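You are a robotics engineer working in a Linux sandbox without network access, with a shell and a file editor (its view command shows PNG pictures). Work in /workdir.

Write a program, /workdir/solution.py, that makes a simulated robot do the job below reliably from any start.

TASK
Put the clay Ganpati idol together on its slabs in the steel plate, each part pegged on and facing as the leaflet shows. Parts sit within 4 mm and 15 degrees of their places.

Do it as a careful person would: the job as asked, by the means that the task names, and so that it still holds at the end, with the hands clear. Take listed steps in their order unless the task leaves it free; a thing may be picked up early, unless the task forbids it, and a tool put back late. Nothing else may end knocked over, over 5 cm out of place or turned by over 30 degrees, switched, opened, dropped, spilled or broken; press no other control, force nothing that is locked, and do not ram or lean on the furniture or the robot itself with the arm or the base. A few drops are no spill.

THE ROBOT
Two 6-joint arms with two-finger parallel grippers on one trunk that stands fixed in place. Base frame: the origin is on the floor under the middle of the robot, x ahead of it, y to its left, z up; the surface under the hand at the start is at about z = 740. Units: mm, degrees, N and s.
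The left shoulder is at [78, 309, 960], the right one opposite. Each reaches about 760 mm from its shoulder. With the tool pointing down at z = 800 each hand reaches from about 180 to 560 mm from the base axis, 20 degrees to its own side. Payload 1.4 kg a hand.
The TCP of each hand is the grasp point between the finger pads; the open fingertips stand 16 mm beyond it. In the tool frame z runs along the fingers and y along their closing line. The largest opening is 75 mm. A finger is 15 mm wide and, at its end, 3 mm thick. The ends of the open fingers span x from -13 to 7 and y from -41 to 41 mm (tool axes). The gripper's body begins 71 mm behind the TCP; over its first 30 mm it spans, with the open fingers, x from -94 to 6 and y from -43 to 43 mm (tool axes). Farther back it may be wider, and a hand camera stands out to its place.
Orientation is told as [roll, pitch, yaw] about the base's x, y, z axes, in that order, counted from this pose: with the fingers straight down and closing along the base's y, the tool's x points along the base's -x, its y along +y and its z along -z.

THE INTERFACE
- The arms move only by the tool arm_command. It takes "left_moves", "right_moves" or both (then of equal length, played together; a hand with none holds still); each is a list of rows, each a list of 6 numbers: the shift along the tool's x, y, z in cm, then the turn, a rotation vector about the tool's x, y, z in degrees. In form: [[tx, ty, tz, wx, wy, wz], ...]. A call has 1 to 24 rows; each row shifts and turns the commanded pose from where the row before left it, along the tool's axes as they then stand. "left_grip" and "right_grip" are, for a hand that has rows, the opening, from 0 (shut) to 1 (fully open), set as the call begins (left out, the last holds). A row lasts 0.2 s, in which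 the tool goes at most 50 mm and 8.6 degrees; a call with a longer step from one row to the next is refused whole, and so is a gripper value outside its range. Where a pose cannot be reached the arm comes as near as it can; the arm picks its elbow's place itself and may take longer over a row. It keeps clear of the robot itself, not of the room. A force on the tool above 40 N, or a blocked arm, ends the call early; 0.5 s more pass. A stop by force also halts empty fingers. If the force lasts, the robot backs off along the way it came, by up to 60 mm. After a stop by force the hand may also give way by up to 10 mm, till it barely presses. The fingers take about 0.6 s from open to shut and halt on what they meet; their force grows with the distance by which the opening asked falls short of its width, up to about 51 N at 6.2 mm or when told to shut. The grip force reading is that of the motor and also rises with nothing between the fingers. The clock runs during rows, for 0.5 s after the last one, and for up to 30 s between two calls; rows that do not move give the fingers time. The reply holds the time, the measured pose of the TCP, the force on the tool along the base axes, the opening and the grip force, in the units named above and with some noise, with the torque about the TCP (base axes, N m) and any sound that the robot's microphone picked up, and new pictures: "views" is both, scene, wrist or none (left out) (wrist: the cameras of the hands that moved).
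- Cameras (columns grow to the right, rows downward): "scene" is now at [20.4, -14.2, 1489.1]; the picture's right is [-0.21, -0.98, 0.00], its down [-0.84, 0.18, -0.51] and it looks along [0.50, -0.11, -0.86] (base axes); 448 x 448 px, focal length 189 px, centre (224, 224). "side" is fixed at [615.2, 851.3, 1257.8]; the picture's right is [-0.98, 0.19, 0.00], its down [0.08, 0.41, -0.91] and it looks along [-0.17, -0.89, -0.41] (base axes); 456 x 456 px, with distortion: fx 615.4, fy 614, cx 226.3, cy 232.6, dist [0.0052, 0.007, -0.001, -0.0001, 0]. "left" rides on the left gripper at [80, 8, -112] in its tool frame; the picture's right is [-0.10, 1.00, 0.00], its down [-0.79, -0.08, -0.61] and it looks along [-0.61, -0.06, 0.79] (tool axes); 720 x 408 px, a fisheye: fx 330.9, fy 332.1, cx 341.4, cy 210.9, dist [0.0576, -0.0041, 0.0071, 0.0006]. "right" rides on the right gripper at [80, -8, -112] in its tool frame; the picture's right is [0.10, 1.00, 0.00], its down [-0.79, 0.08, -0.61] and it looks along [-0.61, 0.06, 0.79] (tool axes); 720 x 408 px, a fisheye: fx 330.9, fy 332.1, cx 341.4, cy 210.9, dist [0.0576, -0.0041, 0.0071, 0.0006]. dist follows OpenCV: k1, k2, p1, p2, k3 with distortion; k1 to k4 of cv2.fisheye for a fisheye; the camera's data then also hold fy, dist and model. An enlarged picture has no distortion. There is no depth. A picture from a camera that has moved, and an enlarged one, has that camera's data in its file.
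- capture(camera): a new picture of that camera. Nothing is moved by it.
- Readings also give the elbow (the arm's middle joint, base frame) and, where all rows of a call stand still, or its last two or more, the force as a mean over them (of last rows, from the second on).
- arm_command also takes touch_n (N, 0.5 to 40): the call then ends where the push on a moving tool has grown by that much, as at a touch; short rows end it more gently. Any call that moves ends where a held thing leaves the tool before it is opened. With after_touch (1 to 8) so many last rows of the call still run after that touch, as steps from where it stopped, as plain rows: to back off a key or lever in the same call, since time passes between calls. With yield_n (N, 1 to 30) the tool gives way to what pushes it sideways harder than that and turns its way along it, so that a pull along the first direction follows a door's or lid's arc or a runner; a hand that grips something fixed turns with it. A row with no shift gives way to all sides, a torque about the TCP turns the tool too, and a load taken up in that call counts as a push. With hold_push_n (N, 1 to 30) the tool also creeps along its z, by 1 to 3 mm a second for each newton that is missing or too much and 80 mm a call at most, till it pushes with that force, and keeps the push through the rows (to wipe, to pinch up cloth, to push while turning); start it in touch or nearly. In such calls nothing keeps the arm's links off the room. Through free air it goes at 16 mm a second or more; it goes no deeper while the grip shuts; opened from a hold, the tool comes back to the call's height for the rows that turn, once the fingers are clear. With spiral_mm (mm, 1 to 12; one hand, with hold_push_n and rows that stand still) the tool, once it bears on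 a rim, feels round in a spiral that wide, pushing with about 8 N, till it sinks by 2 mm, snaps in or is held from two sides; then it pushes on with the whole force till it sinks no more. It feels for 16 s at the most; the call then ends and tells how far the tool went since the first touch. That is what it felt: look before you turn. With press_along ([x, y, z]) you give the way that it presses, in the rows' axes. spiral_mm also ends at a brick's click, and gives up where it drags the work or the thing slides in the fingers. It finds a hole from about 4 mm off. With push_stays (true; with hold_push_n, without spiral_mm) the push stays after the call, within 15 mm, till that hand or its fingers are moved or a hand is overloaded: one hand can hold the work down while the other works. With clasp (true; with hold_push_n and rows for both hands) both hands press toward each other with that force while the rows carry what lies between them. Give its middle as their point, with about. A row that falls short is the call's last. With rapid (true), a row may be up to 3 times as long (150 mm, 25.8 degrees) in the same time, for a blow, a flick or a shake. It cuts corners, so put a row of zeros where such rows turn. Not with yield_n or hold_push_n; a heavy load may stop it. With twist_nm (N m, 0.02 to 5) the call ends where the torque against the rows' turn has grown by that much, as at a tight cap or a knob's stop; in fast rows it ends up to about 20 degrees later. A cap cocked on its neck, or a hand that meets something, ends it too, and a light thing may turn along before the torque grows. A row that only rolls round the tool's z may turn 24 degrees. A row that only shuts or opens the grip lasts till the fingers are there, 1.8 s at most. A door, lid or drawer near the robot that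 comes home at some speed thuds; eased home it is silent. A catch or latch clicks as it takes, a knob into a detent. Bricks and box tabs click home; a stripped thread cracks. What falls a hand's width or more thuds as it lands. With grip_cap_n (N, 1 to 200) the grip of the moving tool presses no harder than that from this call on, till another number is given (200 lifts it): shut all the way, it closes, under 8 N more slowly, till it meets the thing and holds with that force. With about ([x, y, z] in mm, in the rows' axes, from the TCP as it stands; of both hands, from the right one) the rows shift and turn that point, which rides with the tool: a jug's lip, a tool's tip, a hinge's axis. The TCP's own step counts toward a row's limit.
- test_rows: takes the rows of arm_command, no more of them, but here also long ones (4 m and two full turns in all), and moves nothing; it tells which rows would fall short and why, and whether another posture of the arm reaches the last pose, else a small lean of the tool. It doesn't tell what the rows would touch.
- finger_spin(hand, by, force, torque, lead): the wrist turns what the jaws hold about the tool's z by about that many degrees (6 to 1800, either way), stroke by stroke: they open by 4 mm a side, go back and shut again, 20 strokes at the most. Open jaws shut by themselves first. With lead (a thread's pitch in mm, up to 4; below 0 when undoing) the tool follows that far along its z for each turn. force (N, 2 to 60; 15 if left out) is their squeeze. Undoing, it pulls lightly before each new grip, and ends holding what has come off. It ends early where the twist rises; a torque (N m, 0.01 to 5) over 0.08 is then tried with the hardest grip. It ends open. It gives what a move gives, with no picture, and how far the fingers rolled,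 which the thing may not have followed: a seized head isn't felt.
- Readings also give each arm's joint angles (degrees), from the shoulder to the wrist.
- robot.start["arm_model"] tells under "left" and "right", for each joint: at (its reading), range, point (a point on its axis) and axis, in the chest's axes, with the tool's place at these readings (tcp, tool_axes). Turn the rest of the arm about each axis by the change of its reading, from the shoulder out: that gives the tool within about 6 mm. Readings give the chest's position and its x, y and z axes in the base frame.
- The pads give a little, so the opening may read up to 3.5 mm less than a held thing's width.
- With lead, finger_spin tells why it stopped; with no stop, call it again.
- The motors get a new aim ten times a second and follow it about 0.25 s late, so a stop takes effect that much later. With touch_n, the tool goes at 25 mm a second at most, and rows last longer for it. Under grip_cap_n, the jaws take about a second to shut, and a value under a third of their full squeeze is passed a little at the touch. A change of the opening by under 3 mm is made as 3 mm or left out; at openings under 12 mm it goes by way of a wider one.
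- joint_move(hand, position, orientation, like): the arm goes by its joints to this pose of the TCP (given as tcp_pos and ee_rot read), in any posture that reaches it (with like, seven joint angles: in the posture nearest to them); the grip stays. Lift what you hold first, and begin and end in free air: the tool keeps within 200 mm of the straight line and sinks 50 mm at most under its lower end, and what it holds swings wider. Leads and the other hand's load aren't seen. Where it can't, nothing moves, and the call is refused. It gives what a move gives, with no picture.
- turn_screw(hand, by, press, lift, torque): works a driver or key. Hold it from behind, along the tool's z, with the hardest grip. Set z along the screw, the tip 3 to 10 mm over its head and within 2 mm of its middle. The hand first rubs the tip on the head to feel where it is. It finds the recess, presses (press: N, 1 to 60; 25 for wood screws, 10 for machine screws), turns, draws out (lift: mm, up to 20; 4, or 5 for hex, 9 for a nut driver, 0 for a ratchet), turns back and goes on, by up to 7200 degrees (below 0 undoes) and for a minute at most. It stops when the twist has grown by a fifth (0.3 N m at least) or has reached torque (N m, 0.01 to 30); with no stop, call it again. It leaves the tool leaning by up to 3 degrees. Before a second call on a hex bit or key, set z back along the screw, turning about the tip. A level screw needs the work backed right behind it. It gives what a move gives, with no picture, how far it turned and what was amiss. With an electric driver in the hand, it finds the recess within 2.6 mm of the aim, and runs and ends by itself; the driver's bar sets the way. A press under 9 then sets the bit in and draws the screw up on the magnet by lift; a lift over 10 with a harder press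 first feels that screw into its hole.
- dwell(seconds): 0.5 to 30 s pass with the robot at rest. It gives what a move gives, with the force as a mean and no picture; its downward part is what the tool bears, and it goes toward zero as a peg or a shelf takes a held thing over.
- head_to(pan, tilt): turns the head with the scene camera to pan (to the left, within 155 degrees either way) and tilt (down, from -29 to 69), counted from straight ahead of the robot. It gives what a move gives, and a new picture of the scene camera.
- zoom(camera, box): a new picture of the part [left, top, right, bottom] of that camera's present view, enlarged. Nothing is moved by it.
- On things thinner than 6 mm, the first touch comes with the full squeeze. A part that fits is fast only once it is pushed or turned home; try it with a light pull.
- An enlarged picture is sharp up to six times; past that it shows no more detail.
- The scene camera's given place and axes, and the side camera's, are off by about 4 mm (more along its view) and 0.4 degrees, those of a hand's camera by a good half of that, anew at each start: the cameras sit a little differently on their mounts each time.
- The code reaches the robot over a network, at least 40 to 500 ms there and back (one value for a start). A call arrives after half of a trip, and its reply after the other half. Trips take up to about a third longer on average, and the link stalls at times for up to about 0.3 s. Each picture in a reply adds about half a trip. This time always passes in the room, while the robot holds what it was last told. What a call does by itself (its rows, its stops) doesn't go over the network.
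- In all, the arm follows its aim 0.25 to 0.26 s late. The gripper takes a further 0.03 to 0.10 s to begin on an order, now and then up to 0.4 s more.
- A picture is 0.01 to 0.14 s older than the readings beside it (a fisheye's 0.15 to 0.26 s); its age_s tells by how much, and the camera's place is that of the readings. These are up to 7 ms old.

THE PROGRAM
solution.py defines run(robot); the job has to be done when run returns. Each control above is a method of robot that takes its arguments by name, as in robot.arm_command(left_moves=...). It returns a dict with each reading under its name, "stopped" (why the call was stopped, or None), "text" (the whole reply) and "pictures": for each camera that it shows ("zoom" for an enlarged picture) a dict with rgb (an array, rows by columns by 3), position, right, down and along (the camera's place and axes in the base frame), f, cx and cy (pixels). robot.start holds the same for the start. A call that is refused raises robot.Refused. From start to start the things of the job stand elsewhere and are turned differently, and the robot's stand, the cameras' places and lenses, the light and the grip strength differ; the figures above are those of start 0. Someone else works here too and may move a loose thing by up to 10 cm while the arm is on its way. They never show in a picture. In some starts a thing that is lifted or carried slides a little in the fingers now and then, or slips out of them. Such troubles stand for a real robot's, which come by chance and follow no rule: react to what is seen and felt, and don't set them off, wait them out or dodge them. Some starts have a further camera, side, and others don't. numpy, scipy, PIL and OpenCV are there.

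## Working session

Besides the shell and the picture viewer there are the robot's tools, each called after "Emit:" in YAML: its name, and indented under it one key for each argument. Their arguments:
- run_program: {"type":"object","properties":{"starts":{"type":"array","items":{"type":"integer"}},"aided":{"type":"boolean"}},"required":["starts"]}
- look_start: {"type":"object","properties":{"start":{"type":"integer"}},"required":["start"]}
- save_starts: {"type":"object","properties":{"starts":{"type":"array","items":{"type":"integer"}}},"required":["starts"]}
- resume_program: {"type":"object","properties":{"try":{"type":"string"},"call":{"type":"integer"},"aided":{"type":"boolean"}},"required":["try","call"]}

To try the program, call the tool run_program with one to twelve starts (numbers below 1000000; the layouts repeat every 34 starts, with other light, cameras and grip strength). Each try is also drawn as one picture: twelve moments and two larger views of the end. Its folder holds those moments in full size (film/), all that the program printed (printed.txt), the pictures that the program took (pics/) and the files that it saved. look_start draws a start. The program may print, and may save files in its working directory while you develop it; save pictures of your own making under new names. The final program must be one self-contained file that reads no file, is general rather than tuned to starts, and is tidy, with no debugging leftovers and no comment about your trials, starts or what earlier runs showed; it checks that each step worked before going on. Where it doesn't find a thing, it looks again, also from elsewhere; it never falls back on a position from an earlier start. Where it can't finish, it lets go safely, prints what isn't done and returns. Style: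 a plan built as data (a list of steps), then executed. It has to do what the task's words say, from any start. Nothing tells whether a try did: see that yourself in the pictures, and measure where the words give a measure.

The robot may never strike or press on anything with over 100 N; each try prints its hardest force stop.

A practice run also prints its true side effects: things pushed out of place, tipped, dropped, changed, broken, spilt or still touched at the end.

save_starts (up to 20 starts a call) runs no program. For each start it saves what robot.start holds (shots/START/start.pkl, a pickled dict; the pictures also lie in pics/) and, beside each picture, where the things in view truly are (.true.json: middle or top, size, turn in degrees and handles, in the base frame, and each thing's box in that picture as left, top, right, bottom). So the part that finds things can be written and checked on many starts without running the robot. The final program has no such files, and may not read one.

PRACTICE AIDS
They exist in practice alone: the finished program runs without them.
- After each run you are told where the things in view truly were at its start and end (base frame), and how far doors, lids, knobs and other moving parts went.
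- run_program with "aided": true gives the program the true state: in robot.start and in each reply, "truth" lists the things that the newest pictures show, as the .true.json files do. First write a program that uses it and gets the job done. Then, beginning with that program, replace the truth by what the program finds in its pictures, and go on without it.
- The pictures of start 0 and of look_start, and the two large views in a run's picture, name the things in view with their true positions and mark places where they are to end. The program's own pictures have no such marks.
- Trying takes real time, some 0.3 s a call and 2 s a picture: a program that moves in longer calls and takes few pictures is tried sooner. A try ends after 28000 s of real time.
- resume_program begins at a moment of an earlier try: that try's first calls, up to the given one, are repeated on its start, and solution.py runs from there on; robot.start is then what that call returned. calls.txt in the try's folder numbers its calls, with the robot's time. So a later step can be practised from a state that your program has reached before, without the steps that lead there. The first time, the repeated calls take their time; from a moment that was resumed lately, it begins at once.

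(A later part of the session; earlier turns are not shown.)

```bash
cd /workdir && cat src/70_moving.py
```

```text
# ======================================================================== moving both arms about the room

OVERHEAD = TABLE + 75
OPEN = 75.0


def lowest(tools, load=None):
    """The height of the lowest point of a hand and its load."""
    balls = np.r_[finger_balls(OPEN, False), wrist_balls(False)]
    if load:
        balls = np.r_[balls, carried(load.T, balls_round(load.solid, 6))]
    return (tools[..., 2, :3] @ balls[:, :3].T - balls[:, 3]).min(-1) + tools[..., 2, 3]


class Rig:
    """Both arms and their ways through the room. doubt is by how much the room and the hands may yet be off."""

    def __init__(self, robot):
        self.robot, self.arms, self.doubt = robot, [Arm(robot, hand) for hand in HANDS], 0
        self.arms[0].other, self.arms[1].other = self.arms[::-1]
        self.room = Room(pose(p=(470, 0, TABLE)), [], [*wall_beside(-340), Box.standing((650, 0), (1000, 3000), 0, TABLE + 175)])

    def obstacles(self, arm):
        return [Padded(thing, self.doubt) for thing in self.room.obstacles() + arm.other.obstacles()]

    def way(self, arm, goal, careful=False):
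        """The corners of a way to joint angles. Only near its ends may it come low or close to things.

        A careful way keeps low and off the table's edge, so that a part that slips out stays on the table."""
        def free(q):
            links = arm.model.links(q)
            same, margin = arm.solve(links[6])
            apart = links[6][:, None, :3, 3] - tools[:, :3, 3]
            near_end = norm((q[:, None] - ends) * EFFORT).min(1) < 6
            good = (norm(same - q) < 1) & (near_end | (margin > least_margin) & arm.allowed(q))
            good &= norm((links[4][:, :3, 3] - SHOULDER[arm.hand])[:, :2]) > 90
            good &= lowest(links[6], arm.load) > np.minimum((lows + 0.6 * norm(apart[..., :2])).min(1), OVERHEAD)
            if arm.load:
                good &= near_end | self.room.on_table(links[6][:, :3, 3])
            if careful:
                good &= links[6][:, 2, 3] < max(*tools[:, 2, 3], TABLE + 160) + 45
                good &= links[6][:, 0, 3] > min(*tools[:, 0, 3], self.room.base[0, 3] - 70) - 25
            need, doubtful = np.minimum((gaps + 0.15 * norm(apart)).min(1), 9), np.flatnonzero(good)
            for fine in (False, True):
                doubtful = doubtful[arm.leeway(q[doubtful], arm.gap, obstacles, fine, arm.load) < need[doubtful]]
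            good[doubtful] = False
            return good

        obstacles, ends = self.obstacles(arm), np.array([arm.q, goal])
        tools = arm.model.tool(ends)
        gaps, lows = arm.leeway(ends, arm.gap, obstacles, True, arm.load) - 0.3, lowest(tools, arm.load) - 3
        margins = arm.solve(tools)[1]
        least_margin = min(2.5, margins.min() - 0.2)
        if margins[1] < -1 or gaps[1] < -6 - self.doubt:
            return None
        raised = [arm.solve(np.array([shifted(backed(tool, back), up * Z) for back, up in
                                      ((0, 50), (50, 0), (0, 140), (50, 50), (110, 60), (50, 140))])) for tool in tools]
        corners = find_path(*ends, free, [q[margin > 3] for q, margin in raised], 120 if careful else 250)
        log('way', corners is not None) if careful else None  # dev
        return self.way(arm, goal) if careful and corners is None else corners

    def travel(self, arm, goal, opening=None, right_of_way=True):
        """Takes an arm to joint angles, with its fingers no wider on the way than they are to be there."""
        if opening is not None and opening < arm.gap - 2:
            arm.wait(1, grip=opening)
        for _ in range(4):
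            arm.recover_aim()
            corners = self.way(arm, goal, bool(arm.load))
            if corners is None:
                if not (right_of_way and self.step_aside(arm.other)):
                    break
                continue
            with contextlib.suppress(OutOfReach):
                for start, end in zip(corners, corners[1:]):
                    self.go_along(arm, joint_line(start, end))
                log('arrived', round(norm((arm.tool - arm.model.tool(goal))[:3, 3]), 1))  # dev
                arm.aim_known &= norm((arm.tool - arm.model.tool(goal))[:3, 3]) < 12
                if arm.aim_known:
                    if opening is not None and opening > arm.gap + 2:
                        arm.wait(1, grip=opening)
                    return
        arm.barred = np.r_[arm.barred, [goal]]
        raise OutOfReach(f'the {arm.hand} arm finds no way')

    @staticmethod
    def go_along(arm, line):
        """Follows a line of joint angles. Stopped on it, the arm backs off and shuns that posture from then on."""
        try:
            arm.follow(line, 30 if arm.load else 42)
        except Upset:
            stuck, passed = arm.q, norm(line - arm.q).argmin()
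            arm.recover_aim()
            arm.follow(line[max(passed - 10, 0):passed + 1][::-1], 15)
            arm.barred = np.r_[arm.barred, [stuck]]
            raise

    def step_aside(self, arm):
        """Parks an arm if it is empty and not parked yet; tells whether it did."""
        if arm.load or abs(arm.q[0]) > 90:
            return False
        self.travel(arm, PARKED * [SIDE[arm.hand], 1, 1, 1, 1, 1], right_of_way=False)
        return True

    def stand_off(self, arm, tool, piece, gap):
        """How far behind a pose the fingers are clear of the piece that they hold there, as far as there is room."""
        deepest = apply(inv(tool) @ piece.T, piece.solid.points)[:, 2].min()
        backs = np.linspace(STAND_OFF, max(30 - deepest, STAND_OFF), 5)
        q, margin = arm.solve(backed(tool, backs[1:]))
        good = (margin > 2) & arm.allowed(q) & (arm.leeway(q, gap, self.room.obstacles(piece)) > 2)
        return backs[np.argmin(np.r_[good, False])]

    def approach(self, arm, tool, away, opening=None):
        """Brings a tool to a shift away from a pose, with the other arm out of the way from there on."""
        q = arm.solve(np.array([shifted(tool, away), tool, backed(tool, STAND_OFF)]))[0]
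        if arm.leeway(q, OPEN, arm.other.obstacles(), False, arm.load).min() < ROOMY - 1:
            self.step_aside(arm.other)
        self.travel(arm, q[0], opening)

    def vantages(self, arm, points, ranges, elevations, dislike, unseen=(), keep_off=(), floor=OVERHEAD):
        """Joint angles from which an arm's camera has points in sight, the best first. Unseen pieces hide nothing."""
        count = 12000
        ways = bearing(RANDOM.uniform(0, 360, count), RANDOM.uniform(*elevations, count))
        distances = RANDOM.uniform(*ranges, count)
        eyes = points.mean(0) + ways * distances[:, None]
        axes = frame(-ways, RANDOM.normal(size=ways.shape)) @ rot(X, -RANDOM.uniform(10, 18, count))
        tools = pose(axes, eyes) @ inv(arm.model.mount)
        q, margin = arm.solve(tools)
        costs = dislike(ways, q) + distances / 100 + norm((q - arm.q) * EFFORT) / 80
        good = np.flatnonzero(margin > 4)
        good = good[lowest(tools[good]) > floor]
        sights = points[:, None] + (eyes[good, None] - points)[:, :, None] * np.geomspace(0.03, 0.9, 20)[:, None]
        hiding = [*self.room.furniture, *self.room.pieces(*unseen), *arm.other.obstacles()[:4], *keep_off]
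        costs[good] += 8 * (clearance(hiding, np.pad(sights, [(0, 0)] * 3 + [(0, 1)]), 2) < 0.5).mean(1)
        obstacles, free = [*self.obstacles(arm), *keep_off], []
        for batch in np.array_split(good[np.argsort(costs[good])], 1 + len(good) // 200):
            if len(free) < 4:
                free += list(batch[arm.allowed(q[batch]) & (arm.leeway(q[batch], OPEN, obstacles, False) > 8)])
        return q[np.array(free, int)]

    def visit(self, arm, postures):
        """Takes an arm to the first of some postures that it can get to, and lets it come to rest."""
        for q in postures[:4]:
            try:
                self.travel(arm, q, OPEN)
            except OutOfReach:
                continue
            arm.settle()
            return
        raise OutOfReach(f'the {arm.hand} camera cannot get there')
```

```bash
cd /workdir && cat src/60_arm.py src/20_kinematics.py
```

```text
# ======================================================================== driving one arm

STILL = [0.0] * 6
FRICTION = np.array([0.19, 0.4, 0.26, 0.22, 0.25, 0.25])
SOFTNESS = np.array([0.46, 0.46, 0.4, 4.6, 4.0, 4.0])
CLAY_DENSITY = 1.8e-6
PARKED = np.array([100, -10, 105, 75, 0, 0.0])


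def stations_along(poses, mm):
    """Poses, a row apart, that lead through the given ones at so many mm a row, easing in and out."""
    poses = np.array(poses)
    steps = inv(poses[:-1]) @ poses[1:]
    way = np.cumsum(np.r_[0, np.maximum(norm(steps[:, :3, 3]) / mm, norm(rotvec(steps[:, :3, :3])) / min(7.8, mm / 4))])
    for count in itertools.count(1):
        speeds = np.minimum(0.4 * np.minimum(np.arange(count) + 1, count - np.arange(count)), 1)
        if speeds.sum() >= way[-1]:
            places = np.interp(np.cumsum(speeds[:-1]) / speeds.sum() * way[-1], way, np.arange(len(poses)))
            return [*(between(poses[int(at)], poses[int(at) + 1], at % 1) for at in places), poses[-1]]


def rows_to(aim, stations):
    """The rows that lead from an aim through stations, rounded as the robot takes them, and the aim they end at."""
    rows = []
    for station in stations:
        step = inv(aim) @ station
        rows.append(np.round(np.r_[step[:3, 3] / 10, rotvec(step[:3, :3])], 2))
        aim = aim @ pose(turn(rows[-1][3:]), 10 * rows[-1][:3])
    return [row.tolist() for row in rows], aim


class Arm:
    """One arm, moved in true joint angles and true poses.

    aim is the pose that its motors were last told, load the piece that it holds, told in the tool's axes."""

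    def __init__(self, robot, hand):
        self.robot, self.hand = robot, hand
        self.lens = View.of(robot.start['pictures'][hand])
        self.aim, self.aim_known = read_pose(robot.start, hand), False
        self.model = ArmModel(hand, inv(self.aim) @ self.lens.T)
        self.other, self.load, self.barred = None, None, np.zeros((0, 6))
        self.note(robot.start)

    def note(self, reply):
        self.reply, self.motors = reply, ik(self.hand, read_pose(reply, self.hand))[0]
        self.gap = reply[self.hand + '_finger_gap']
        self.force = np.array(reply.get(self.hand + '_mean force', reply[self.hand + '_ft_force']))
        return reply

    @property
    def lag(self):
        return ik(self.hand, self.aim)[0] - self.motors

    @property
    def posture(self):
        return self.motors + sag(self.hand, self.motors) + backlash(self.lag)

    @property
    def q(self):
        return self.posture + self.model.zeros

    @property
    def tool(self):
        return self.model.tool(self.q)

    @property
    def held(self):
        return Piece(self.load.kind, self.tool @ self.load.T)

    def solve(self, T):
        """True joint angles for tool poses, and their margin from the limits and from postures that were refused."""
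        q, margin = self.model.solve(T)
        return q, np.minimum(margin, norm(q[..., None, :] - self.barred).min(-1, initial=100) - 8)

    def leeway(self, q, gap, obstacles, fine=True, load=None):
        """How far the fingers and a load keep from obstacles; gaps count the less the farther up the arm they lie."""
        links, fingers = self.model.links(q), finger_balls(gap, fine)
        if load:
            fingers = np.r_[fingers, carried(load.T, balls_round(load.solid, load.radius / 40 if fine else 6))]
        return np.min([clearance(obstacles, carried(links[6], fingers), ROOMY),
                       clearance(obstacles, carried(links[6], wrist_balls(fine)), 2 * ROOMY + 5) / 2 - 2.2,
                       clearance(obstacles, link_balls(links), 3 * ROOMY + 6) / 3 - 2], 0)

    def allowed(self, q):
        """Whether the hand keeps off the robot's body and its own upper arm."""
        links = self.model.links(q)
        hand = carried(links[6], np.r_[finger_balls(60, False), wrist_balls(False)])
        upper_arm = limb(apply(inv(links[1]), hand[..., :3]), (0, 0, 0, 38), (0, 0, 264, 38))
        return (np.minimum(robot_body(hand[..., :3]), upper_arm) > hand[..., 3]).all(-1)

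    def obstacles(self, T=None):
        """What the other arm has to keep clear of, as this one stands or with its tool at T; the load comes last."""
        links = self.model.links(self.q if T is None else self.model.solve(T)[0])
        return [Balls(np.r_[link_balls(links), carried(links[6], WRIST_MOTORS)] + [0, 0, 0, 20]),
                *hand_bodies(links[6], self.gap),
                *([Piece(self.load.kind, links[6] @ self.load.T)] if self.load else [])]

    def call(self, rows, grip=None, **options):
        if grip is not None:
            options[self.hand + '_grip'] = float(np.clip(grip / 75, 0, 1))
        reply = self.note(self.robot.arm_command(**{self.hand + '_moves': rows}, **options))
        if reply['stopped'] or 'out of reach' in reply['text']:
            self.aim, self.aim_known = fk(self.hand, self.motors), False
        return reply

    def wait(self, rows=3, **options):
        return self.call([STILL] * rows, **options)

    def recover_aim(self):
        """After a stop the robot keeps an aim of its own; telling it the pose that it has makes the aim known."""
        if not self.aim_known:
            reply = self.wait(1)
            try:
                self.note(self.robot.joint_move(hand=self.hand, position=reply[self.hand + '_tcp_pos'],
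                                                orientation=reply[self.hand + '_ee_rot']))
            except self.robot.Refused:
                return
            self.aim, self.aim_known = read_pose(reply, self.hand), True

    def send(self, aims, mm=40, test=False):
        """Leads the motors' aim through the poses; a stop on the way is a trouble."""
        stations = stations_along([self.aim, *aims], mm)
        for first in range(0, len(stations), 24):
            rows, aim = rows_to(self.aim, stations[first:first + 24])
            if test:
                self.test(rows, stations[first:first + 24])
            reply = self.call(rows)
            if reply['stopped']:
                self.wait(6, grip=0 if self.load else None)
                raise Upset(f'the {self.hand} arm {reply["stopped"]}')
            if 'out of reach' in reply['text']:
                raise OutOfReach(f'the {self.hand} arm fell short')
            self.aim = aim

    def test(self, rows, stations):
        """Raises OutOfReach, and bars that posture from now on, if one of the rows would fall short."""
        text = self.robot.test_rows(**{self.hand + '_moves': rows})['text']
        if 'every row is in reach' not in text:
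            number = re.search(r'row (\d+)', text)
            motors = ik(self.hand, stations[min(int(number[1]), len(rows)) - 1 if number else -1])[0]
            self.barred = np.r_[self.barred, [motors + sag(self.hand, motors) + self.model.zeros]]
            raise OutOfReach(f'the {self.hand} arm cannot go that way')

    def aim_for(self, q, lead=0.0):
        """The aim that brings the arm to true joint angles, although its soft joints give way to a load."""
        motors = self.model.motors(q) + lead
        if self.load:
            weight = 6, apply(self.load.T, self.load.solid.centroid), CLAY_DENSITY * self.load.solid.volume
            motors -= SOFTNESS * gravity(self.hand, motors, [weight])
        return fk(self.hand, np.clip(motors, LIMITS[:, 0] + 0.4, LIMITS[:, 1] - 0.4))

    def follow(self, path, mm):
        """Goes through true joint angles (n, 6)."""
        self.send(self.aim_for(np.asarray(path)), mm, test=True)

    def steer(self, T, mm=14, since=None, bias=0.0):
        """A straight step to a true pose. The aim leads each joint that is to move by what its friction takes.

        It stops short of a stretched elbow, with which the arm would be unsteady."""
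        q = self.model.solve(T)[0]
        lead = FRICTION * np.tanh(3 * (q - (self.q if since is None else since)) / FRICTION)
        aim = self.aim_for(q, lead + bias)
        while ik(self.hand, aim)[0][2] < STRETCHED + 2:
            aim = shifted(aim, 0.3 * unit(SHOULDER[self.hand] - backed(aim, 166)[:3, 3]))
        self.send([aim], mm)

    def creep(self, goal, way, step, within=np.inf, guided=0.0, give=3.5, point=0 * Z, feel=()):
        """Goes along a line to a goal in short steps, till it trails by give; tells how far short of it the tool is.

        A point of the tool gets within so many mm of its line before the goal, or before a last stretch on which
        something guides it. Held up at the mouth of that stretch, it tries the sideways shifts in feel."""
        def on_line(short):
            return shifted(goal, -short * way)

        told, bias, waits, feel = (goal - self.tool)[:3, 3] @ way, np.zeros(6), 0, list(feel)
        for count in range(70):
            off = apply(goal, point) - apply(self.tool, point)
            left, aside = off @ way, norm(np.cross(off, way))
            keep('creep', left, aside, left - told, self.force)  # dev
            free = left > guided - 3.5 or not guided
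            linger = free and left < guided + 1 and aside > within and waits < 6
            if left - told > give:
                if free and feel:
                    self.steer(shifted(on_line(told), feel.pop(0)), 1.5, None, bias)
                    continue
                self.steer(shifted(self.tool, 0.5 * way), 2, self.model.solve(shifted(self.tool, 0.5 * way))[0])
                break
            if left < 0.7 and not linger:
                break
            if count and free:
                bias += 0.2 * (self.model.solve(on_line(left))[0] - self.q)
            since = None if free else self.model.solve(on_line(told))[0]
            waits += linger
            told -= 0 if linger else min(step, left - guided if left > guided + 1 else left)
            self.steer(on_line(told), max(step / 2, 1), since, bias)
        return left

    def settle(self):
        """Waits till the arm is at rest."""
        for _ in range(4):
            before = self.tool
            self.wait(2)
            if norm((self.tool - before)[:3, 3]) < 0.6:
                break

    def look(self, centre, radius, scale=None):
        """An enlarged picture of a ball round a point, at so many pixels a mm if that is given."""
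        view = enlarge(self.robot, self.hand, self.lens.at(self.tool @ self.model.mount), centre, radius)
        self.motors = ik(self.hand, view.T @ inv(self.model.nominal_mount))[0]
        view = view.at(self.tool @ self.model.mount)
        view.hand = self.hand
        view.hidden_by = hand_bodies(self.tool, self.gap)[1:] + hand_bodies(self.other.tool, self.other.gap)
        return view.facing(centre, radius, scale) if scale else view


def enlarge(robot, camera, lens, centre, radius):
    height, width = lens.rgb.shape[:2]
    uv = lens.project(centre)
    half = int(np.clip(radius * lens.scale(centre), width / 12, height / 2))
    left, top = (int(np.clip(middle - half, 0, size - 2 * half)) for middle, size in zip(uv, (width, height)))
    return View.of(robot.zoom(camera=camera, box=[left, top, left + 2 * half, top + 2 * half])['pictures']['zoom'])
# ======================================================================== kinematics

SHOULDER = {'left': np.array([60.0, 300.0, 960.0]), 'right': np.array([60.0, -300.0, 960.0])}
JOINTS = ((2, (0, 0, 0)), (1, (20, 0, 0)), (1, (0, 0, 264)), (1, (245, 0, 60)), (2, (74, 0, 0)), (0, (0, 0, 0)))
LIMITS = np.array([[-148, 148], [-88, 118], [2, 175], [-88, 88], [-88, 88], [-118, 118.0]])
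FLANGE = pose([[0, 0, 1], [0, 1, 0], [-1, 0, 0]], (166.3, 0, -44))
DOWN = np.diag([-1.0, 1.0, -1.0])
LINK_MASSES = ((1, (0, 0, 132), 1.5), (2, (130, 0, 50), 1.0), (3, (50, 0, 20), 0.45), (4, (10, 0, 0), 0.4),
               (5, (70, 0, 0), 0.7))
HOME_JOINTS = np.array([0, 11, 109, 60, 0, 0.0])
STRETCHED = 26.0


def link_frames(hand, q):
    """Frames of the six links and of the tool for joint angles (..., 6)."""
    q = np.radians(np.asarray(q, float) - [0, 0, 90, 0, 0, 0])
    T, frames = pose(p=SHOULDER[hand]), []
    for k, (axis, offset) in enumerate(JOINTS):
        J = pose(p=np.broadcast_to(offset, q.shape[:-1] + (3,)))
        i, j = (axis + 1) % 3, (axis + 2) % 3
        J[..., i, i] = J[..., j, j] = np.cos(q[..., k])
        J[..., j, i] = np.sin(q[..., k])
        J[..., i, j] = -J[..., j, i]
        T = T @ J
        frames.append(T)
    return frames + [T @ FLANGE]


def fk(hand, q):
    return link_frames(hand, q)[-1]


def ik(hand, T):
    """Joint angles for tool poses (..., 4, 4), and how many degrees they keep from the nearest limit."""
    R, p = T[..., :3, :3], T[..., :3, 3]
    w = p - 166.3 * R[..., 2] - 44 * R[..., 0] - SHOULDER[hand]
    q1 = np.arctan2(w[..., 1], w[..., 0])
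    M = R @ FLANGE[:3, :3].T
    c, s = np.cos(q1)[..., None], np.sin(q1)[..., None]
    n0, n1, n2 = c * M[..., 0, :] + s * M[..., 1, :], c * M[..., 1, :] - s * M[..., 0, :], M[..., 2, :]
    q5 = np.arcsin(np.clip(n1[..., 0], -1, 1))
    q6 = np.arctan2(-n1[..., 2], n1[..., 1])
    pitch = np.arctan2(-n2[..., 0], n0[..., 0])
    r = np.hypot(w[..., 0], w[..., 1]) - 20 - 74 * np.cos(pitch)
    h = w[..., 2] + 74 * np.sin(pitch)
    upper, fore = 264.0, np.hypot(245, 60)
    cos_bend = (r * r + h * h - upper ** 2 - fore ** 2) / (2 * upper * fore)
    bend = np.arccos(np.clip(cos_bend, -1, 1))
    q2 = np.arctan2(r, h) - np.arctan2(fore * np.sin(bend), upper + fore * np.cos(bend))
    q3 = bend + np.arctan2(60, 245)
    q4 = (pitch - q2 - q3 + 1.5 * np.pi) % (2 * np.pi) - np.pi
    q = np.degrees(np.stack([q1, q2, q3, q4, q5, q6], -1))
    margin = np.minimum(q - LIMITS[:, 0], LIMITS[:, 1] - q).min(-1)
    stretch = np.where(cos_bend < 1, np.degrees(bend) - 12, -12 - 100 * (cos_bend - 1))
    return q, np.minimum(margin, stretch)


def gravity(hand, q, masses):
    """The torques at the joints from masses (link, centre, kg)."""
    frames, torque = link_frames(hand, q), np.zeros(np.shape(q))
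    for link, centre, mass in masses:
        for j, (axis, _) in enumerate(JOINTS[:link + 1]):
            lever = apply(frames[link], centre) - frames[j][..., :3, 3]
            torque[..., j] += 0.00981 * mass * np.cross(lever, frames[j][..., :3, axis])[..., 2]
    return torque


def sag(hand, q):
    """How far the links hang off their motors' angles under their own weight, in degrees."""
    torque = gravity(hand, q, LINK_MASSES)
    return (torque * [0, 0.059, 0.025, 0.40, 0.50, 0] + np.tanh(torque / 0.05) * [0, 0, 0, 0.10, 0.11, 0]
            + (q - HOME_JOINTS) * [0, 0.0037, 0.0052, 0.0039, 0.0022, 0] + [0, -0.56, 0.08, 0.23, 0, 0])


def backlash(lag):
    """How far the links trail their motors, from how far the motors trail their command."""
    return np.clip(lag, -0.4, 0.4) * [-0.38, -0.07, 0, 0, 0, 0] + np.tanh(lag / 0.05) * [0, 0, 0, 0, 0.03, -0.07]


def read_pose(reply, hand):
    R = Rotation.from_euler('xyz', reply[hand + '_ee_rot'], degrees=True).as_matrix() @ DOWN
    return pose(R, reply[hand + '_tcp_pos'])


class ArmModel:
    """Where an arm truly is. Its errors: six joint zeros, a shift of the shoulder, the seat of the camera."""
    SPREAD = np.array([0.5, 0.35, 0.4, 2.4, 2.0, 2.5, 1.3, 1.3, 1.3, 0.12, 0.12, 0.12, 1.3, 1.3, 3.4])

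    def __init__(self, hand, nominal_mount):
        self.hand, self.nominal_mount = hand, nominal_mount
        self.set(np.zeros(15))

    def set(self, errors):
        self.errors, self.zeros = errors, errors[:6]
        home = fk(self.hand, [HOME_JOINTS, HOME_JOINTS + self.zeros])[:, :3, 3]
        self.shift = errors[6:9] + home[0] - home[1] + [0, 1.1 * SIDE[self.hand], 1.5]
        self.mount = self.nominal_mount @ nudge(errors[9:])

    def links(self, q):
        return [shifted(T, self.shift) for T in link_frames(self.hand, q)]

    def tool(self, q):
        """The tool's pose at true joint angles."""
        return shifted(fk(self.hand, q), self.shift)

    def motors(self, q):
        """What the motors read at true joint angles."""
        return q - self.zeros - sag(self.hand, q - self.zeros)

    def solve(self, T):
        """True joint angles for true tool poses, and the margin that the motors then keep from their limits."""
        q, margin = ik(self.hand, shifted(T, -self.shift))
        motors = q - self.zeros
        limit = np.minimum(motors - LIMITS[:, 0], LIMITS[:, 1] - motors).min(-1)
        return q, np.minimum(np.minimum(limit, motors[..., 2] - STRETCHED), margin + 2)
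```

```bash
cd /workdir && cat src/76_job.py src/75_seating.py
```

```text
# ======================================================================== the job

PATIENCE = 8
TIME_LIMIT = 14000
ALLOWED = 4.0, 15.0


class Job:
    """Works through the plan, and takes up again what has come undone."""

    def __init__(self, robot):
        self.rig = Rig(robot)
        self.scout = Scout(self.rig)
        self.handler = Handler(self.rig, self.scout)
        self.planner, self.upset = None, False
        self.setbacks, self.seatings, self.tried = Counter(), Counter(), {step.name: [] for step in PLAN}

    @property
    def room(self):
        return self.rig.room

    @property
    def holder(self):
        return next((arm for arm in self.rig.arms if arm.load), None)

    def prepare(self):
        """Finds the things and calibrates the arms; tells whether that worked."""
        for _ in range(3):
            with self.caught('getting ready'):
                self.scout.survey()
                self.scout.calibrate()
                return True
        return False

    def next_step(self):
        """The first step still to do whose peg is there, as long as patience and time last."""
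        seated, in_time = self.room.seated, max(arm.reply['t'] for arm in self.rig.arms) < TIME_LIMIT
        return next((step for step in PLAN if step.name not in seated and step.on in seated
                     and self.setbacks[step.name] < PATIENCE and in_time), None)

    def assemble(self):
        """Carries out the steps, and sets down a part that is left in a hand."""
        self.setbacks.clear()
        while step := self.next_step():
            keep('state', self, step)  # dev
            with self.caught(step.name):
                self.advance(step)
        for _ in range(4):
            with self.caught('putting it back'):
                if self.holder:
                    self.move_on(None)

    @contextlib.contextmanager
    def caught(self, name):
        """Counts a trouble against a step, and brings the arms into a known state."""
        try:
            yield
        except (Trouble, self.rig.robot.Refused) as trouble:
            print(f'{name}: {trouble}')
            log('TROUBLE', name, trouble)  # dev
            self.setbacks[name] += PATIENCE if isinstance(trouble, Lost) else 1
            self.upset |= isinstance(trouble, Upset)
            for arm in self.rig.arms:
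                arm.recover_aim()
                arm.wait(1)
                if arm.load and arm.gap < 1.5:
                    self.room.loose.append(Piece(arm.load.kind, set_down(arm.load.kind, arm.held.T, self.room.levels)))
                    self.upset |= bool(self.room.in_plate(arm.held.centre, 60))
                    arm.load = None

    def advance(self, step):
        """Takes the step's part one stage further on its way to its seat."""
        self.setbacks[step.name] += 0.3
        if self.upset:
            self.upset = False
            self.audit(list(self.room.seated))
        elif self.holder:
            self.move_on(step)
        else:
            self.fetch(step)

    def fetch(self, step):
        """Takes the step's part, or else a part that keeps the hands from it."""
        piece, views = self.scout.find(step.kind, self.room.seat(step)[:3, 3])
        if self.sits(step, piece):
            self.room.loose.remove(piece)
            self.room.seated[step.name] = piece
            return
        planner = Planner(self.rig.arms, self.room, step, piece, self.tried[step.name], self.setbacks[step.name] > 3)
        choice = planner.first_grasp()
        if not choice and (hindrance := planner.hindrance()):
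            piece, views = self.scout.find(hindrance[0].kind, hindrance[0].centre)
            its_step = next(other for other in PLAN if other.kind is piece.kind)
            planner = Planner(self.rig.arms, self.room, its_step, piece, self.tried[its_step.name], keep_off=hindrance[1])
            choice = planner.first_grasp()
        if not choice:
            raise Trouble('there is no way to take it')
        arm, grasp, width = choice
        log('PICK', piece.kind.shape.__name__, arm.hand, round(width), round(angle((piece.T @ inv(grasp))[:3, 2], -Z)))  # dev
        self.planner = planner
        self.tried[planner.step.name].append(grasp)
        self.handler.pick(arm, piece, grasp, width, views)

    def move_on(self, step):
        """Seats the held part, passes it to the other hand, or sets it down."""
        arm, planner = self.holder, self.planner
        if planner.step is not step and planner.keep_off is None:
            planner.keep_off = []
        route = planner.onward(arm)
        if route.action == 'rest':
            self.handler.put_down(arm, route.tool)
        elif route.action == 'pass':
            self.handler.hand_over(arm, route.tool, route.onward, route.width)
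        else:
            Seating(self.handler, step, arm, route.tool, self.setbacks[step.name] < 4).carry_out()
            self.seatings[step.name] += 1
            for arm in self.rig.arms:
                arm.barred = arm.barred[:0]
            piece = self.room.seated[step.name]
            if piece.share < 0.5 or not self.sits(step, piece):
                self.audit([step.name], strict=True)

    def sits(self, step, piece, strict=True):
        """Whether a piece is at the step's place; if strict, well within what is allowed at its first two seatings."""
        bears = any(other.on == step.name for other in PLAN)
        bounds = (2.6 if bears else 3.2, 11) if strict and self.seatings[step.name] < 3 else ALLOWED
        return np.less(self.room.astray(step, piece), bounds).all()

    def audit(self, names, strict=False):
        """Looks at the idol closely; of the named parts, those count as loose again that are gone or sit askew."""
        seated, shares = self.room.seated, self.scout.review(names)
        log('AUDIT', *(f'{step.name} {shares[step.name][0]:.2f} {np.array(self.room.astray(step, seated[step.name]))};'  # dev
                       for step in PLAN if step.name in names))  # dev
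        for step in PLAN:
            if step.name in seated and (step.name in names or step.on not in seated):
                piece, gone = seated[step.name], is_gone(*shares[step.name]) or step.on not in seated
                laden = any(other.on == step.name and other.name in seated for other in PLAN)
                piece.share = shares[step.name][0]
                if gone or not (laden or self.sits(step, piece, strict)):
                    print(f'{step.name}: it does not sit as it should')
                    log('TROUBLE', step.name, 'unseated', gone)  # dev
                    piece.sure = not gone
                    self.room.loose.append(seated.pop(step.name))

    def undone(self):
        seated = self.room.seated
        return [step.name for step in PLAN if step.name not in seated or not self.sits(step, seated[step.name], False)]


def run(robot):
    job = Job(robot)
    if job.prepare():
        for _ in range(3):
            job.assemble()
            with job.caught('checking the idol'):
                job.audit(list(job.room.seated))
                if len(job.room.seated) > len(PLAN):
                    break
    for arm in job.rig.arms:
        with job.caught('taking the hands away'):
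            job.rig.step_aside(arm)
    print('Not done: ' + ', '.join(job.undone()) if job.undone() else 'The idol is put together.')
# ======================================================================== putting a part on its peg

SEARCH = [(0, 0, 0), (0, 0, 0), (2, 0, 0), (-2, 0, 0), (0, 2, 0), (0, -2, 0)]
FEEL = 0.85 * np.sqrt(np.arange(8))[:, None] * bearing(137.5 * np.arange(8), 0)


class Seating:
    """Puts the part that an arm holds on the peg of a step, while the other arm's camera watches.

    While it is wary, it stops at pictures that leave a doubt. swing is by how much the part's turn between the
    fingers may be off."""

    def __init__(self, handler, step, arm, tool, wary):
        self.handler, self.rig, self.room, self.step, self.arm = handler, handler.rig, handler.room, step, arm
        seats = seat_choices(step.kind, self.room.seat(step))[0][:, 0]
        self.turn = inv(seats[0]) @ seats[norm(rotvec((inv(seats) @ tool @ arm.load.T)[:, :3, :3])).argmin()]
        self.wary, self.swing = wary, 4.0

    @property
    def seat(self):
        return self.room.seat(self.step) @ self.turn

    @property
    def foot(self):
        return apply(self.seat, self.step.kind.hole)

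    @property
    def hole(self):
        """The part's hole in the tool's axes."""
        return apply(self.arm.load.T, self.step.kind.hole)

    @property
    def out(self):
        return -self.room.seat(self.step)[:3, :3] @ self.step.kind.way_in

    def tool(self, height=0.0):
        """The tool's pose with the part at a height over its seat."""
        return shifted(self.seat @ inv(self.arm.load.T), height * self.out)

    def misfit(self):
        """How far the held part's hole lies over its peg's foot, and beside the peg."""
        off = apply(self.arm.tool, self.hole) - self.foot
        return off @ self.out, norm(np.cross(off, self.out))

    def carry_out(self):
        arm, handler, step, clear = self.arm, self.handler, self.step, self.step.length + 25
        if step.kind is HALO:
            self.show()
        self.rig.approach(arm, self.tool(), clear * self.out)
        slid = handler.see_load(arm)
        if self.wary and (slid > 9 or slid > 3.5 and not self.has_room()):
            raise Trouble('it has slid in the fingers')
        width, heights = (24, (25, 45, 65)) if step.kind is HALO else (7, (5, step.length + 5))
        self.post_watcher(self.tool(), width, heights)
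        self.observe(8)
        arm.steer(self.tool(clear))
        try:
            if not any(self.lower(frame(self.out, X) @ offset) for offset in SEARCH):
                raise Upset('it does not go onto its peg')
        except Trouble:
            if arm.gap > 1.5:
                handler.withdraw(arm, self.out, clear - self.misfit()[0])
            raise
        if step.on in STEPS:
            self.straighten()
        self.room.seated[step.name] = piece = handler.release(arm)
        handler.back_off(arm, piece)
        piece.share = self.observe(3)
        self.room.level()

    def has_room(self):
        """Whether the hand can get to the seat with the part as it now lies in the fingers."""
        visit = Visits(self.arm, self.tool()[None, None], self.arm.gap + 1.5, 0, TO_LEAVE,
                       (self.step.length + 25) * self.out, self.room.obstacles(), 1.5)
        return len(cheapest([visit])[0]) > 0

    def show(self):
        """Holds the halo up beside the idol, which hides its foot at the seat, to learn how it hangs in the fingers."""
        arm = self.arm
        shifts = [(ahead, SIDE[arm.hand] * aside, 50) for aside in (115, 90, -115) for ahead in (0, -35, 30)]
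        for tool in shifted(self.tool(), np.array(shifts)):
            q, margin = arm.solve(tool[None])
            if margin[0] > 3 and arm.allowed(q)[0] and arm.leeway(q, OPEN, self.room.obstacles(), True, arm.load)[0] > 6:
                self.rig.approach(arm, tool, 0 * Z)
                self.post_watcher(tool, 24, (0, 50, 100), 300)
                if self.observe(8) < 0.5 and self.wary and self.handler.see_load(arm, arm.other) > 8:
                    raise Trouble('it has slid in the fingers')
                if self.observe(3) > 0.55:
                    self.swing = 0.25
                return

    def post_watcher(self, tool, width, heights, nearest=190):
        """Brings the other camera to see the part's foot along the fingers' closing line, which their own can't."""
        def dislike(ways, _):
            return 5 * (1 - (ways @ tool[:3, 1]) ** 2) + 2 * (ways @ self.out) ** 2

        arm = self.arm
        ring = width * bearing(np.arange(0, 360, 90), 0) @ frame(self.out, tool[:3, 1]).T
        points = np.concatenate([apply(tool, self.hole) + height * self.out + ring for height in heights])
        holder = [*arm.obstacles(tool)[:4], *arm.obstacles(backed(tool, 1.4 * STAND_OFF))[:4]]
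        self.rig.visit(arm.other, self.rig.vantages(arm.other, points, (nearest, 540), (6, 72), dislike,
                                                    keep_off=holder, floor=TABLE + 45))

    def observe(self, reach):
        """Fits the idol and the part to a picture from each hand; gives the part's share."""
        arm, name = self.arm, self.step.name
        arm.settle()
        part = arm.held if arm.load else self.room.seated[name]
        centre = (self.foot + part.centre) / 2
        radius = max(norm(part.centre - centre) + part.radius + 8, 72)
        views = [hand.look(centre, radius, 2.6 if radius < 90 else 2) for hand in (arm, arm.other)]
        shares = self.handler.scout.fit_idol(views, self.foot, reach, [name], arm if arm.load else None, self.swing)
        log('shares', shares['load' if arm.load else name][0], shares[self.step.on][0],  # dev
            np.array(self.misfit() if arm.load else self.room.astray(self.step, self.room.seated[name])))  # dev
        if arm.load and self.wary and is_gone(*shares[self.step.on]):
            raise Upset(f'the {self.step.on} cannot be made out')
        return shares['load' if arm.load else name][0]

    def lower(self, offset):
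        """One try to slide the part onto its peg; tells whether it is so far on that it may be let go."""
        arm, length, down = self.arm, self.step.length, -self.out
        above = self.misfit()[0] > length + 7
        arm.creep(self.tool(length + 7), down if above else -down, 6 if above else 3, 1.5, give=8, point=self.hole)
        if self.observe(3) < 0.35 and self.wary:
            raise Trouble('it does not lie in the fingers as it did')
        if arm.solve(np.array([self.tool(), self.tool(length)]))[1].min() < 1:
            raise OutOfReach('the arm cannot hold it square to its seat')
        left = arm.creep(shifted(self.tool(-1), offset), down, 2.2, 0.8, length + 2.5, point=self.hole,
                         feel=FEEL @ frame(down, X).T)
        log('lowered', left - 1)  # dev
        for give in (7, 11, None):
            self.observe(3)
            height, beside = self.misfit()
            if not (give and 2.2 < height < length - 2 and beside < 3.5):
                return height < (3 if self.step.kind is TRUNK else length - 5) and beside < 5
            arm.creep(self.tool(-1), down, 2.2, guided=length + 10, give=give, point=self.hole)

    def straighten(self):
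        """Leads the part round with the one that bears it, if that has turned on its own peg."""
        arm, bearer = self.arm, self.room.seated[self.step.on]
        yaw = rotvec((bearer.T @ inv(self.room.place(STEPS[self.step.on])))[:3, :3])[2]
        straight = turned(bearer.T, -yaw * Z, apply(bearer.T, bearer.kind.hole))
        goal, middle = self.room.seat(self.step, straight) @ self.turn @ inv(arm.load.T), arm.load.centre
        move = apply(goal, middle) - apply(self.tool(), middle)
        if norm(move) > 1.3 and arm.solve(goal)[1] > 1:
            log('straighten', yaw, move)  # dev
            arm.creep(goal, unit(move), 1.5, give=5, point=middle)
            self.observe(3)
```

```bash
cd /workdir && cat src/52_room.py dev/off.py dev/say.sh
```

```text
# ======================================================================== keeping clear of things

ROOMY = 16.0
EFFORT = np.array([1.2, 1.2, 1, 0.6, 0.5, 0.3])
UPPER_ARM = np.linspace([0, 0, 60, 50], [0, 0, 264, 50], 5)
FOREARM = np.linspace([20, 0, 50, 45], [245, 0, 60, 45], 6)
WRIST_MOTORS = np.array([[-44, 0, -215, 42], [-95, 0, -195, 45.0]])
TABLE_TOP = Box.standing((600, 0), (1200, 3000), 0, TABLE)


def robot_body(p):
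    """What the robot keeps its hands out of: its trunk, its shoulders and its head."""
    p = mirror(p, Y)
    return union(block(p, (0, 0, 551), (163, 430, 302)), limb(p, (60, 300, 700, 50), (60, 300, 900, 50)),
                 block(p, (0, 0, 1200), (110, 150, 400)))


@dataclass(eq=False)
class Balls:
    """An obstacle made of balls (x, y, z, radius)."""
    balls: np.ndarray

    def __post_init__(self):
        self.centre = self.balls[:, :3].mean(0)
        self.radius = (norm(self.balls[:, :3] - self.centre) + self.balls[:, 3]).max()

    def distance(self, points):
        return (cdist(points, self.balls[:, :3]) - self.balls[:, 3]).min(1)


class Padded:
    """An obstacle with a margin round it."""

    def __init__(self, thing, margin):
        self.thing, self.margin, self.centre, self.radius = thing, margin, thing.centre, thing.radius + margin

    def distance(self, points):
        return self.thing.distance(points) - self.margin


def thinned(points, count):
    return points[np.random.default_rng(0).permutation(len(points))[:count]]


@functools.cache
def balls_round(solid, slack, growth=0.0):
    """A few balls that cover a solid. They stand out by slack, and by more with the distance from its origin."""
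    cells = thinned(np.argwhere(solid.grid < -0.4), 60000)
    centres, depth = solid.low + cells * solid.step, -solid.grid[tuple(cells.T)]
    ridge = depth > ndimage.maximum_filter(-solid.grid, 3)[tuple(cells.T)] - 0.7 * solid.step
    balls = thinned(np.c_[centres, depth + slack + growth * norm(centres)][ridge], 2000)
    skin = thinned(solid.points, 6000)
    covers = np.array([norm(skin - ball[:3]) < ball[3] for ball in balls])
    gains, left, chosen = covers.sum(1), np.ones(len(skin), bool), []
    while gains.max() > 2:
        chosen.append(gains.argmax())
        gains -= covers[:, left & covers[chosen[-1]]].sum(1)
        left &= ~covers[chosen[-1]]
    return balls[chosen]


def carried(T, balls):
    centres = balls[..., :3] @ np.swapaxes(T[..., :3, :3], -1, -2) + T[..., None, :3, 3]
    return np.concatenate([centres, np.broadcast_to(balls[..., 3:], (*centres.shape[:-1], 1))], -1)


def finger_balls(gap, fine=True):
    """The fingers in the tool's axes, for one opening or for many."""
    finger = balls_round(FINGER.solid, 0.4 if fine else 5, 0.05) + np.multiply.outer(gap, [[0, 0.5, 0, 0]])
    return np.concatenate([finger, finger * [1, -1, 1, 1]], -2)


def wrist_balls(fine=True):
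    return np.r_[balls_round(WRIST.solid, 3 if fine else 10), WRIST_MOTORS]


def link_balls(links):
    return np.concatenate([carried(links[1], UPPER_ARM), carried(links[2], FOREARM)], -2)


def hand_bodies(tool, gap):
    finger = pose(p=(0, gap / 2, 0))
    return [Body(WRIST.solid, tool), Body(FINGER.solid, tool @ finger),
            Body(FINGER.solid, tool @ np.diag([1.0, -1, 1, 1]) @ finger)]


def clearance(obstacles, balls, most=ROOMY):
    """The least gap between obstacles and each set of balls (..., n, 4), up to a most."""
    centres, radii = np.ascontiguousarray(balls[..., :3]).reshape(-1, 3), balls[..., 3].ravel()
    gaps = np.full(len(radii), float(most))
    low, high = (centres - radii[:, None]).min(0, initial=1e4), (centres + radii[:, None]).max(0, initial=-1e4)
    for obstacle in obstacles:
        if norm(np.clip(obstacle.centre, low, high) - obstacle.centre) < obstacle.radius + most:
            near = np.flatnonzero(norm(centres - obstacle.centre) - radii < obstacle.radius + most)
            gaps[near] = np.minimum(gaps[near], obstacle.distance(centres[near]) - radii[near])
    return gaps.reshape(balls.shape[:-1]).min(-1)


class Room:
    """What is known of the things on the table."""

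    def __init__(self, base, boards, furniture):
        self.boards, self.furniture, self.loose, self.seated = boards, furniture, [], {'slabs': Piece(SLABS, base)}

    @property
    def base(self):
        return self.seated['slabs'].T

    @property
    def levels(self):
        """What a part may lie on."""
        return self.boards + [Box(self.base @ pose(p=(0, y, 0)), np.array(half))
                              for y, half in ((-5, (98, 83, 15)), (7.4, (83, 58, 27)))]

    @property
    def rim(self):
        """The steel plate's rim."""
        return Balls(carried(self.base, np.c_[143 * bearing(np.arange(0, 360, 3), 0) + 9 * Z, np.full(120, 10)]))

    def pieces(self, *without):
        return [piece for piece in (*self.seated.values(), *self.loose) if piece not in without]

    @property
    def posts(self):
        return [box for box in self.furniture if 5 < box.half[0] < 15]

    def hiding(self, piece):
        """What may stand between a camera and a piece."""
        return self.pieces(piece) + self.posts

    def obstacles(self, *without):
        """The ground counts as a little lower than it is, since a fingertip may touch it."""
        ground = [Box(shifted(box.T, -1.5 * Z), box.half) for box in (TABLE_TOP, *self.boards)]
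        return [self.rim, *ground, *self.furniture,
                *(piece if piece.sure or piece.radius > 35 else Balls(np.array([[*piece.centre, piece.radius + 2]]))
                  for piece in self.pieces(*without))]

    def on_table(self, points):
        """Whether a part may lie at points."""
        ahead = points[..., 0] - self.base[0, 3]
        return (ahead > -240) & (ahead < 360) & (abs(points[..., 1] + 100) < 680) & (self.furniture[-1].distance(points) > -10)

    def in_plate(self, points, margin=0.0):
        return norm((points - self.base[:3, 3])[..., :2]) < 150 + margin

    def pegged(self, piece):
        """Whether a loose part may stand on a peg."""
        foot = apply(piece.T, piece.kind.hole)
        return self.in_plate(foot) or any(box.distance(foot) < 12 for box in self.furniture)

    def turn_board(self, pivot, yaw):
        """Turns the board under a point about that, with what stands on it."""
        for board in self.boards:
            if level_at([board], pivot) > TABLE:
                for thing in [*(thing for thing in self.furniture + self.loose if level_at([board], thing.centre) > TABLE),
                              board]:
                    thing.T = turned(thing.T, yaw * Z, pivot)

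    def move(self, by):
        for thing in (*self.boards, *self.furniture, *self.pieces()):
            thing.T = by @ thing.T

    def move_idol(self, base):
        by = base @ inv(self.base)
        for piece in self.seated.values():
            piece.T = by @ piece.T

    def level(self):
        """Sets the idol back onto the table; an arm's reckoning has it a little off."""
        self.move_idol(pose(frame(Z, self.base[:3, 0]), (*self.base[:2, 3], TABLE)))

    def seat(self, step, bearer=None):
        """Where a part belongs: on its peg as that stands, square to the slabs unless its own peg is square."""
        if bearer is None:
            bearer = self.seated[step.on].T if step.on in self.seated else self.seat(STEPS[step.on])
        axes = (bearer if step.kind is TRUNK else self.base)[:3, :3] @ rot(Z, step.yaw)
        return pose(axes, apply(bearer, step.peg) - axes @ step.kind.hole)

    def place(self, step):
        """Where the leaflet has a part, counted from the slabs."""
        return self.seat(step, self.place(STEPS[step.on]) if step.on in STEPS else self.base)

    def astray(self, step, piece):
        """By how many mm a part, or what it is to bear, is off the step's place, and by how many degrees."""
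        place = self.place(step)
        turns = alike_poses(step.kind, piece.T, 2)
        T = turns[norm(rotvec((turns @ inv(place))[:, :3, :3])).argmin()]
        points = np.array([step.kind.solid.centre, *(other.peg + other.kind.solid.centre * (other.kind is TRUNK)
                                                     for other in PLAN if other.on == step.name)])
        turned = angle(T[:3, 2], place[:3, 2]) if step.kind.alike == ROUND else norm(rotvec((T @ inv(place))[:3, :3]))
        return norm(apply(T, points) - apply(place, points)).max(), turned

    def resting(self, piece):
        """A loose part's pose on what it lies on; an arm's reckoning has it a little above or below."""
        T = set_down(piece.kind, piece.T, self.levels)
        return T if norm((T - piece.T)[:3, 3]) < 9 else piece.T

    def way_out(self, piece):
        """The way in which to lift a loose part: up, unless it hangs on its peg."""
        for step in PLAN:
            seat, hole = self.seat(step), piece.kind.hole
            if step.kind is piece.kind and norm(apply(piece.T, hole) - apply(seat, hole)) < step.length:
                return -seat[:3, :3] @ step.kind.way_in
        return Z

    def free_spots(self, piece, keep_off):
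        """Level places on the table or a board with room for a part and a hand, well spread."""
        grid = np.stack(np.meshgrid(np.arange(-150, 100, 12) + self.base[0, 3], np.arange(-600, 400, 12), TABLE), -1)
        spots, radius = grid.reshape(-1, 3), min(piece.radius, 45)
        levels = level_at(self.boards, spots[:, None] + (radius + 6) * bearing(np.arange(0, 360, 45), 0))
        spots = np.c_[spots[:, :2], levels[:, 0]][np.ptp(levels, axis=1) == 0]
        spots = spots[~self.in_plate(spots, 10 + max(radius, 30))]
        probes = np.c_[spots + 10 * Z, np.full(len(spots), radius)][:, None]
        gaps = clearance([*self.furniture, *self.pieces(piece), *keep_off], probes, 45) - abs(spots[:, 1] + 50) / 100
        chosen = []
        while len(chosen) < 14 and gaps.max(initial=0) > 12:
            chosen.append(spots[gaps.argmax()])
            gaps[norm(spots - chosen[-1]) < 60] = 0
        return np.reshape(chosen, (-1, 3))


def joint_line(a, b):
    return np.linspace(a, b, int(norm((b - a) * EFFORT) / 1.6) + 2)[1:]


def find_path(start, goal, free, hints, tries):
    """The corners of a way through free joint angles, found by two trees that grow toward each other."""
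    def grow(tree, target):
        branch = min(tree, key=lambda branch: norm(branch[-1] - target))
        line = joint_line(branch[-1], target)
        reached = np.argmin(np.r_[free(line), False])
        if reached == len(line) or reached > 4:
            tree.append([*branch, line[-1] if reached == len(line) else line[reached - 3]])
        return reached == len(line)

    trees = [[[start]], [[goal]]]
    if grow(trees[0], goal):
        return [start, goal]
    for tree, targets in zip(trees, hints):
        for target in targets:
            grow(tree, target)
    for k in range(tries):
        mine, other = trees[k % 2], trees[1 - k % 2]
        if k > 1:
            grow(mine, np.clip(start + RANDOM.random() * (goal - start) + RANDOM.normal(0, 12 + k / 5, 6), *LIMITS.T))
        if grow(other, mine[-1][-1]):
            corners = trees[0][-1] + trees[1][-1][-2::-1]
            path = [start]
            while len(corners) > 1:
                corners = corners[next(n for n in range(len(corners) - 1, 0, -1)
                                       if n == 1 or free(joint_line(corners[0], corners[n])).all()):]
                path.append(corners[0])
            return path
    return None
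"""Offline: job_at(run, call) restores the job as it stood at the last STATE before a call."""
import sys; sys.path.insert(0,'/workdir/dev')
from data import *
import lib, devrun
class Fake:
    Refused=RuntimeError
    def __init__(s): s.start=pickle.load(open('/workdir/shots/0/start.pkl','rb'))
def job_at(run,n):
    last=None
    with open('/workdir/runs/%s/log.pkl'%run,'rb') as f:
        while True:
            try: e=pickle.load(f)
            except Exception: break
            if e['_n']>n: break
            if e['_name']=='state': last=e
    job=Job(Fake()); devrun.restore(lib,job,last['state']); return job,STEPS[last['step']]
lib.DEV.say=lambda *a:print(*a); lib.DEV.keep=lambda *a:None
#!/bin/bash
# say.sh run first last : lines of say.txt between two call numbers, without the fit details
awk -v a=$2 -v b=$3 '$1+0>=a && $1+0<=b' /workdir/runs/$1/say.txt | sed 's/np.float64(\([-0-9.inf]*\))/\1/g' | grep -v "${4:-fitted}" | cut -c1-150
```

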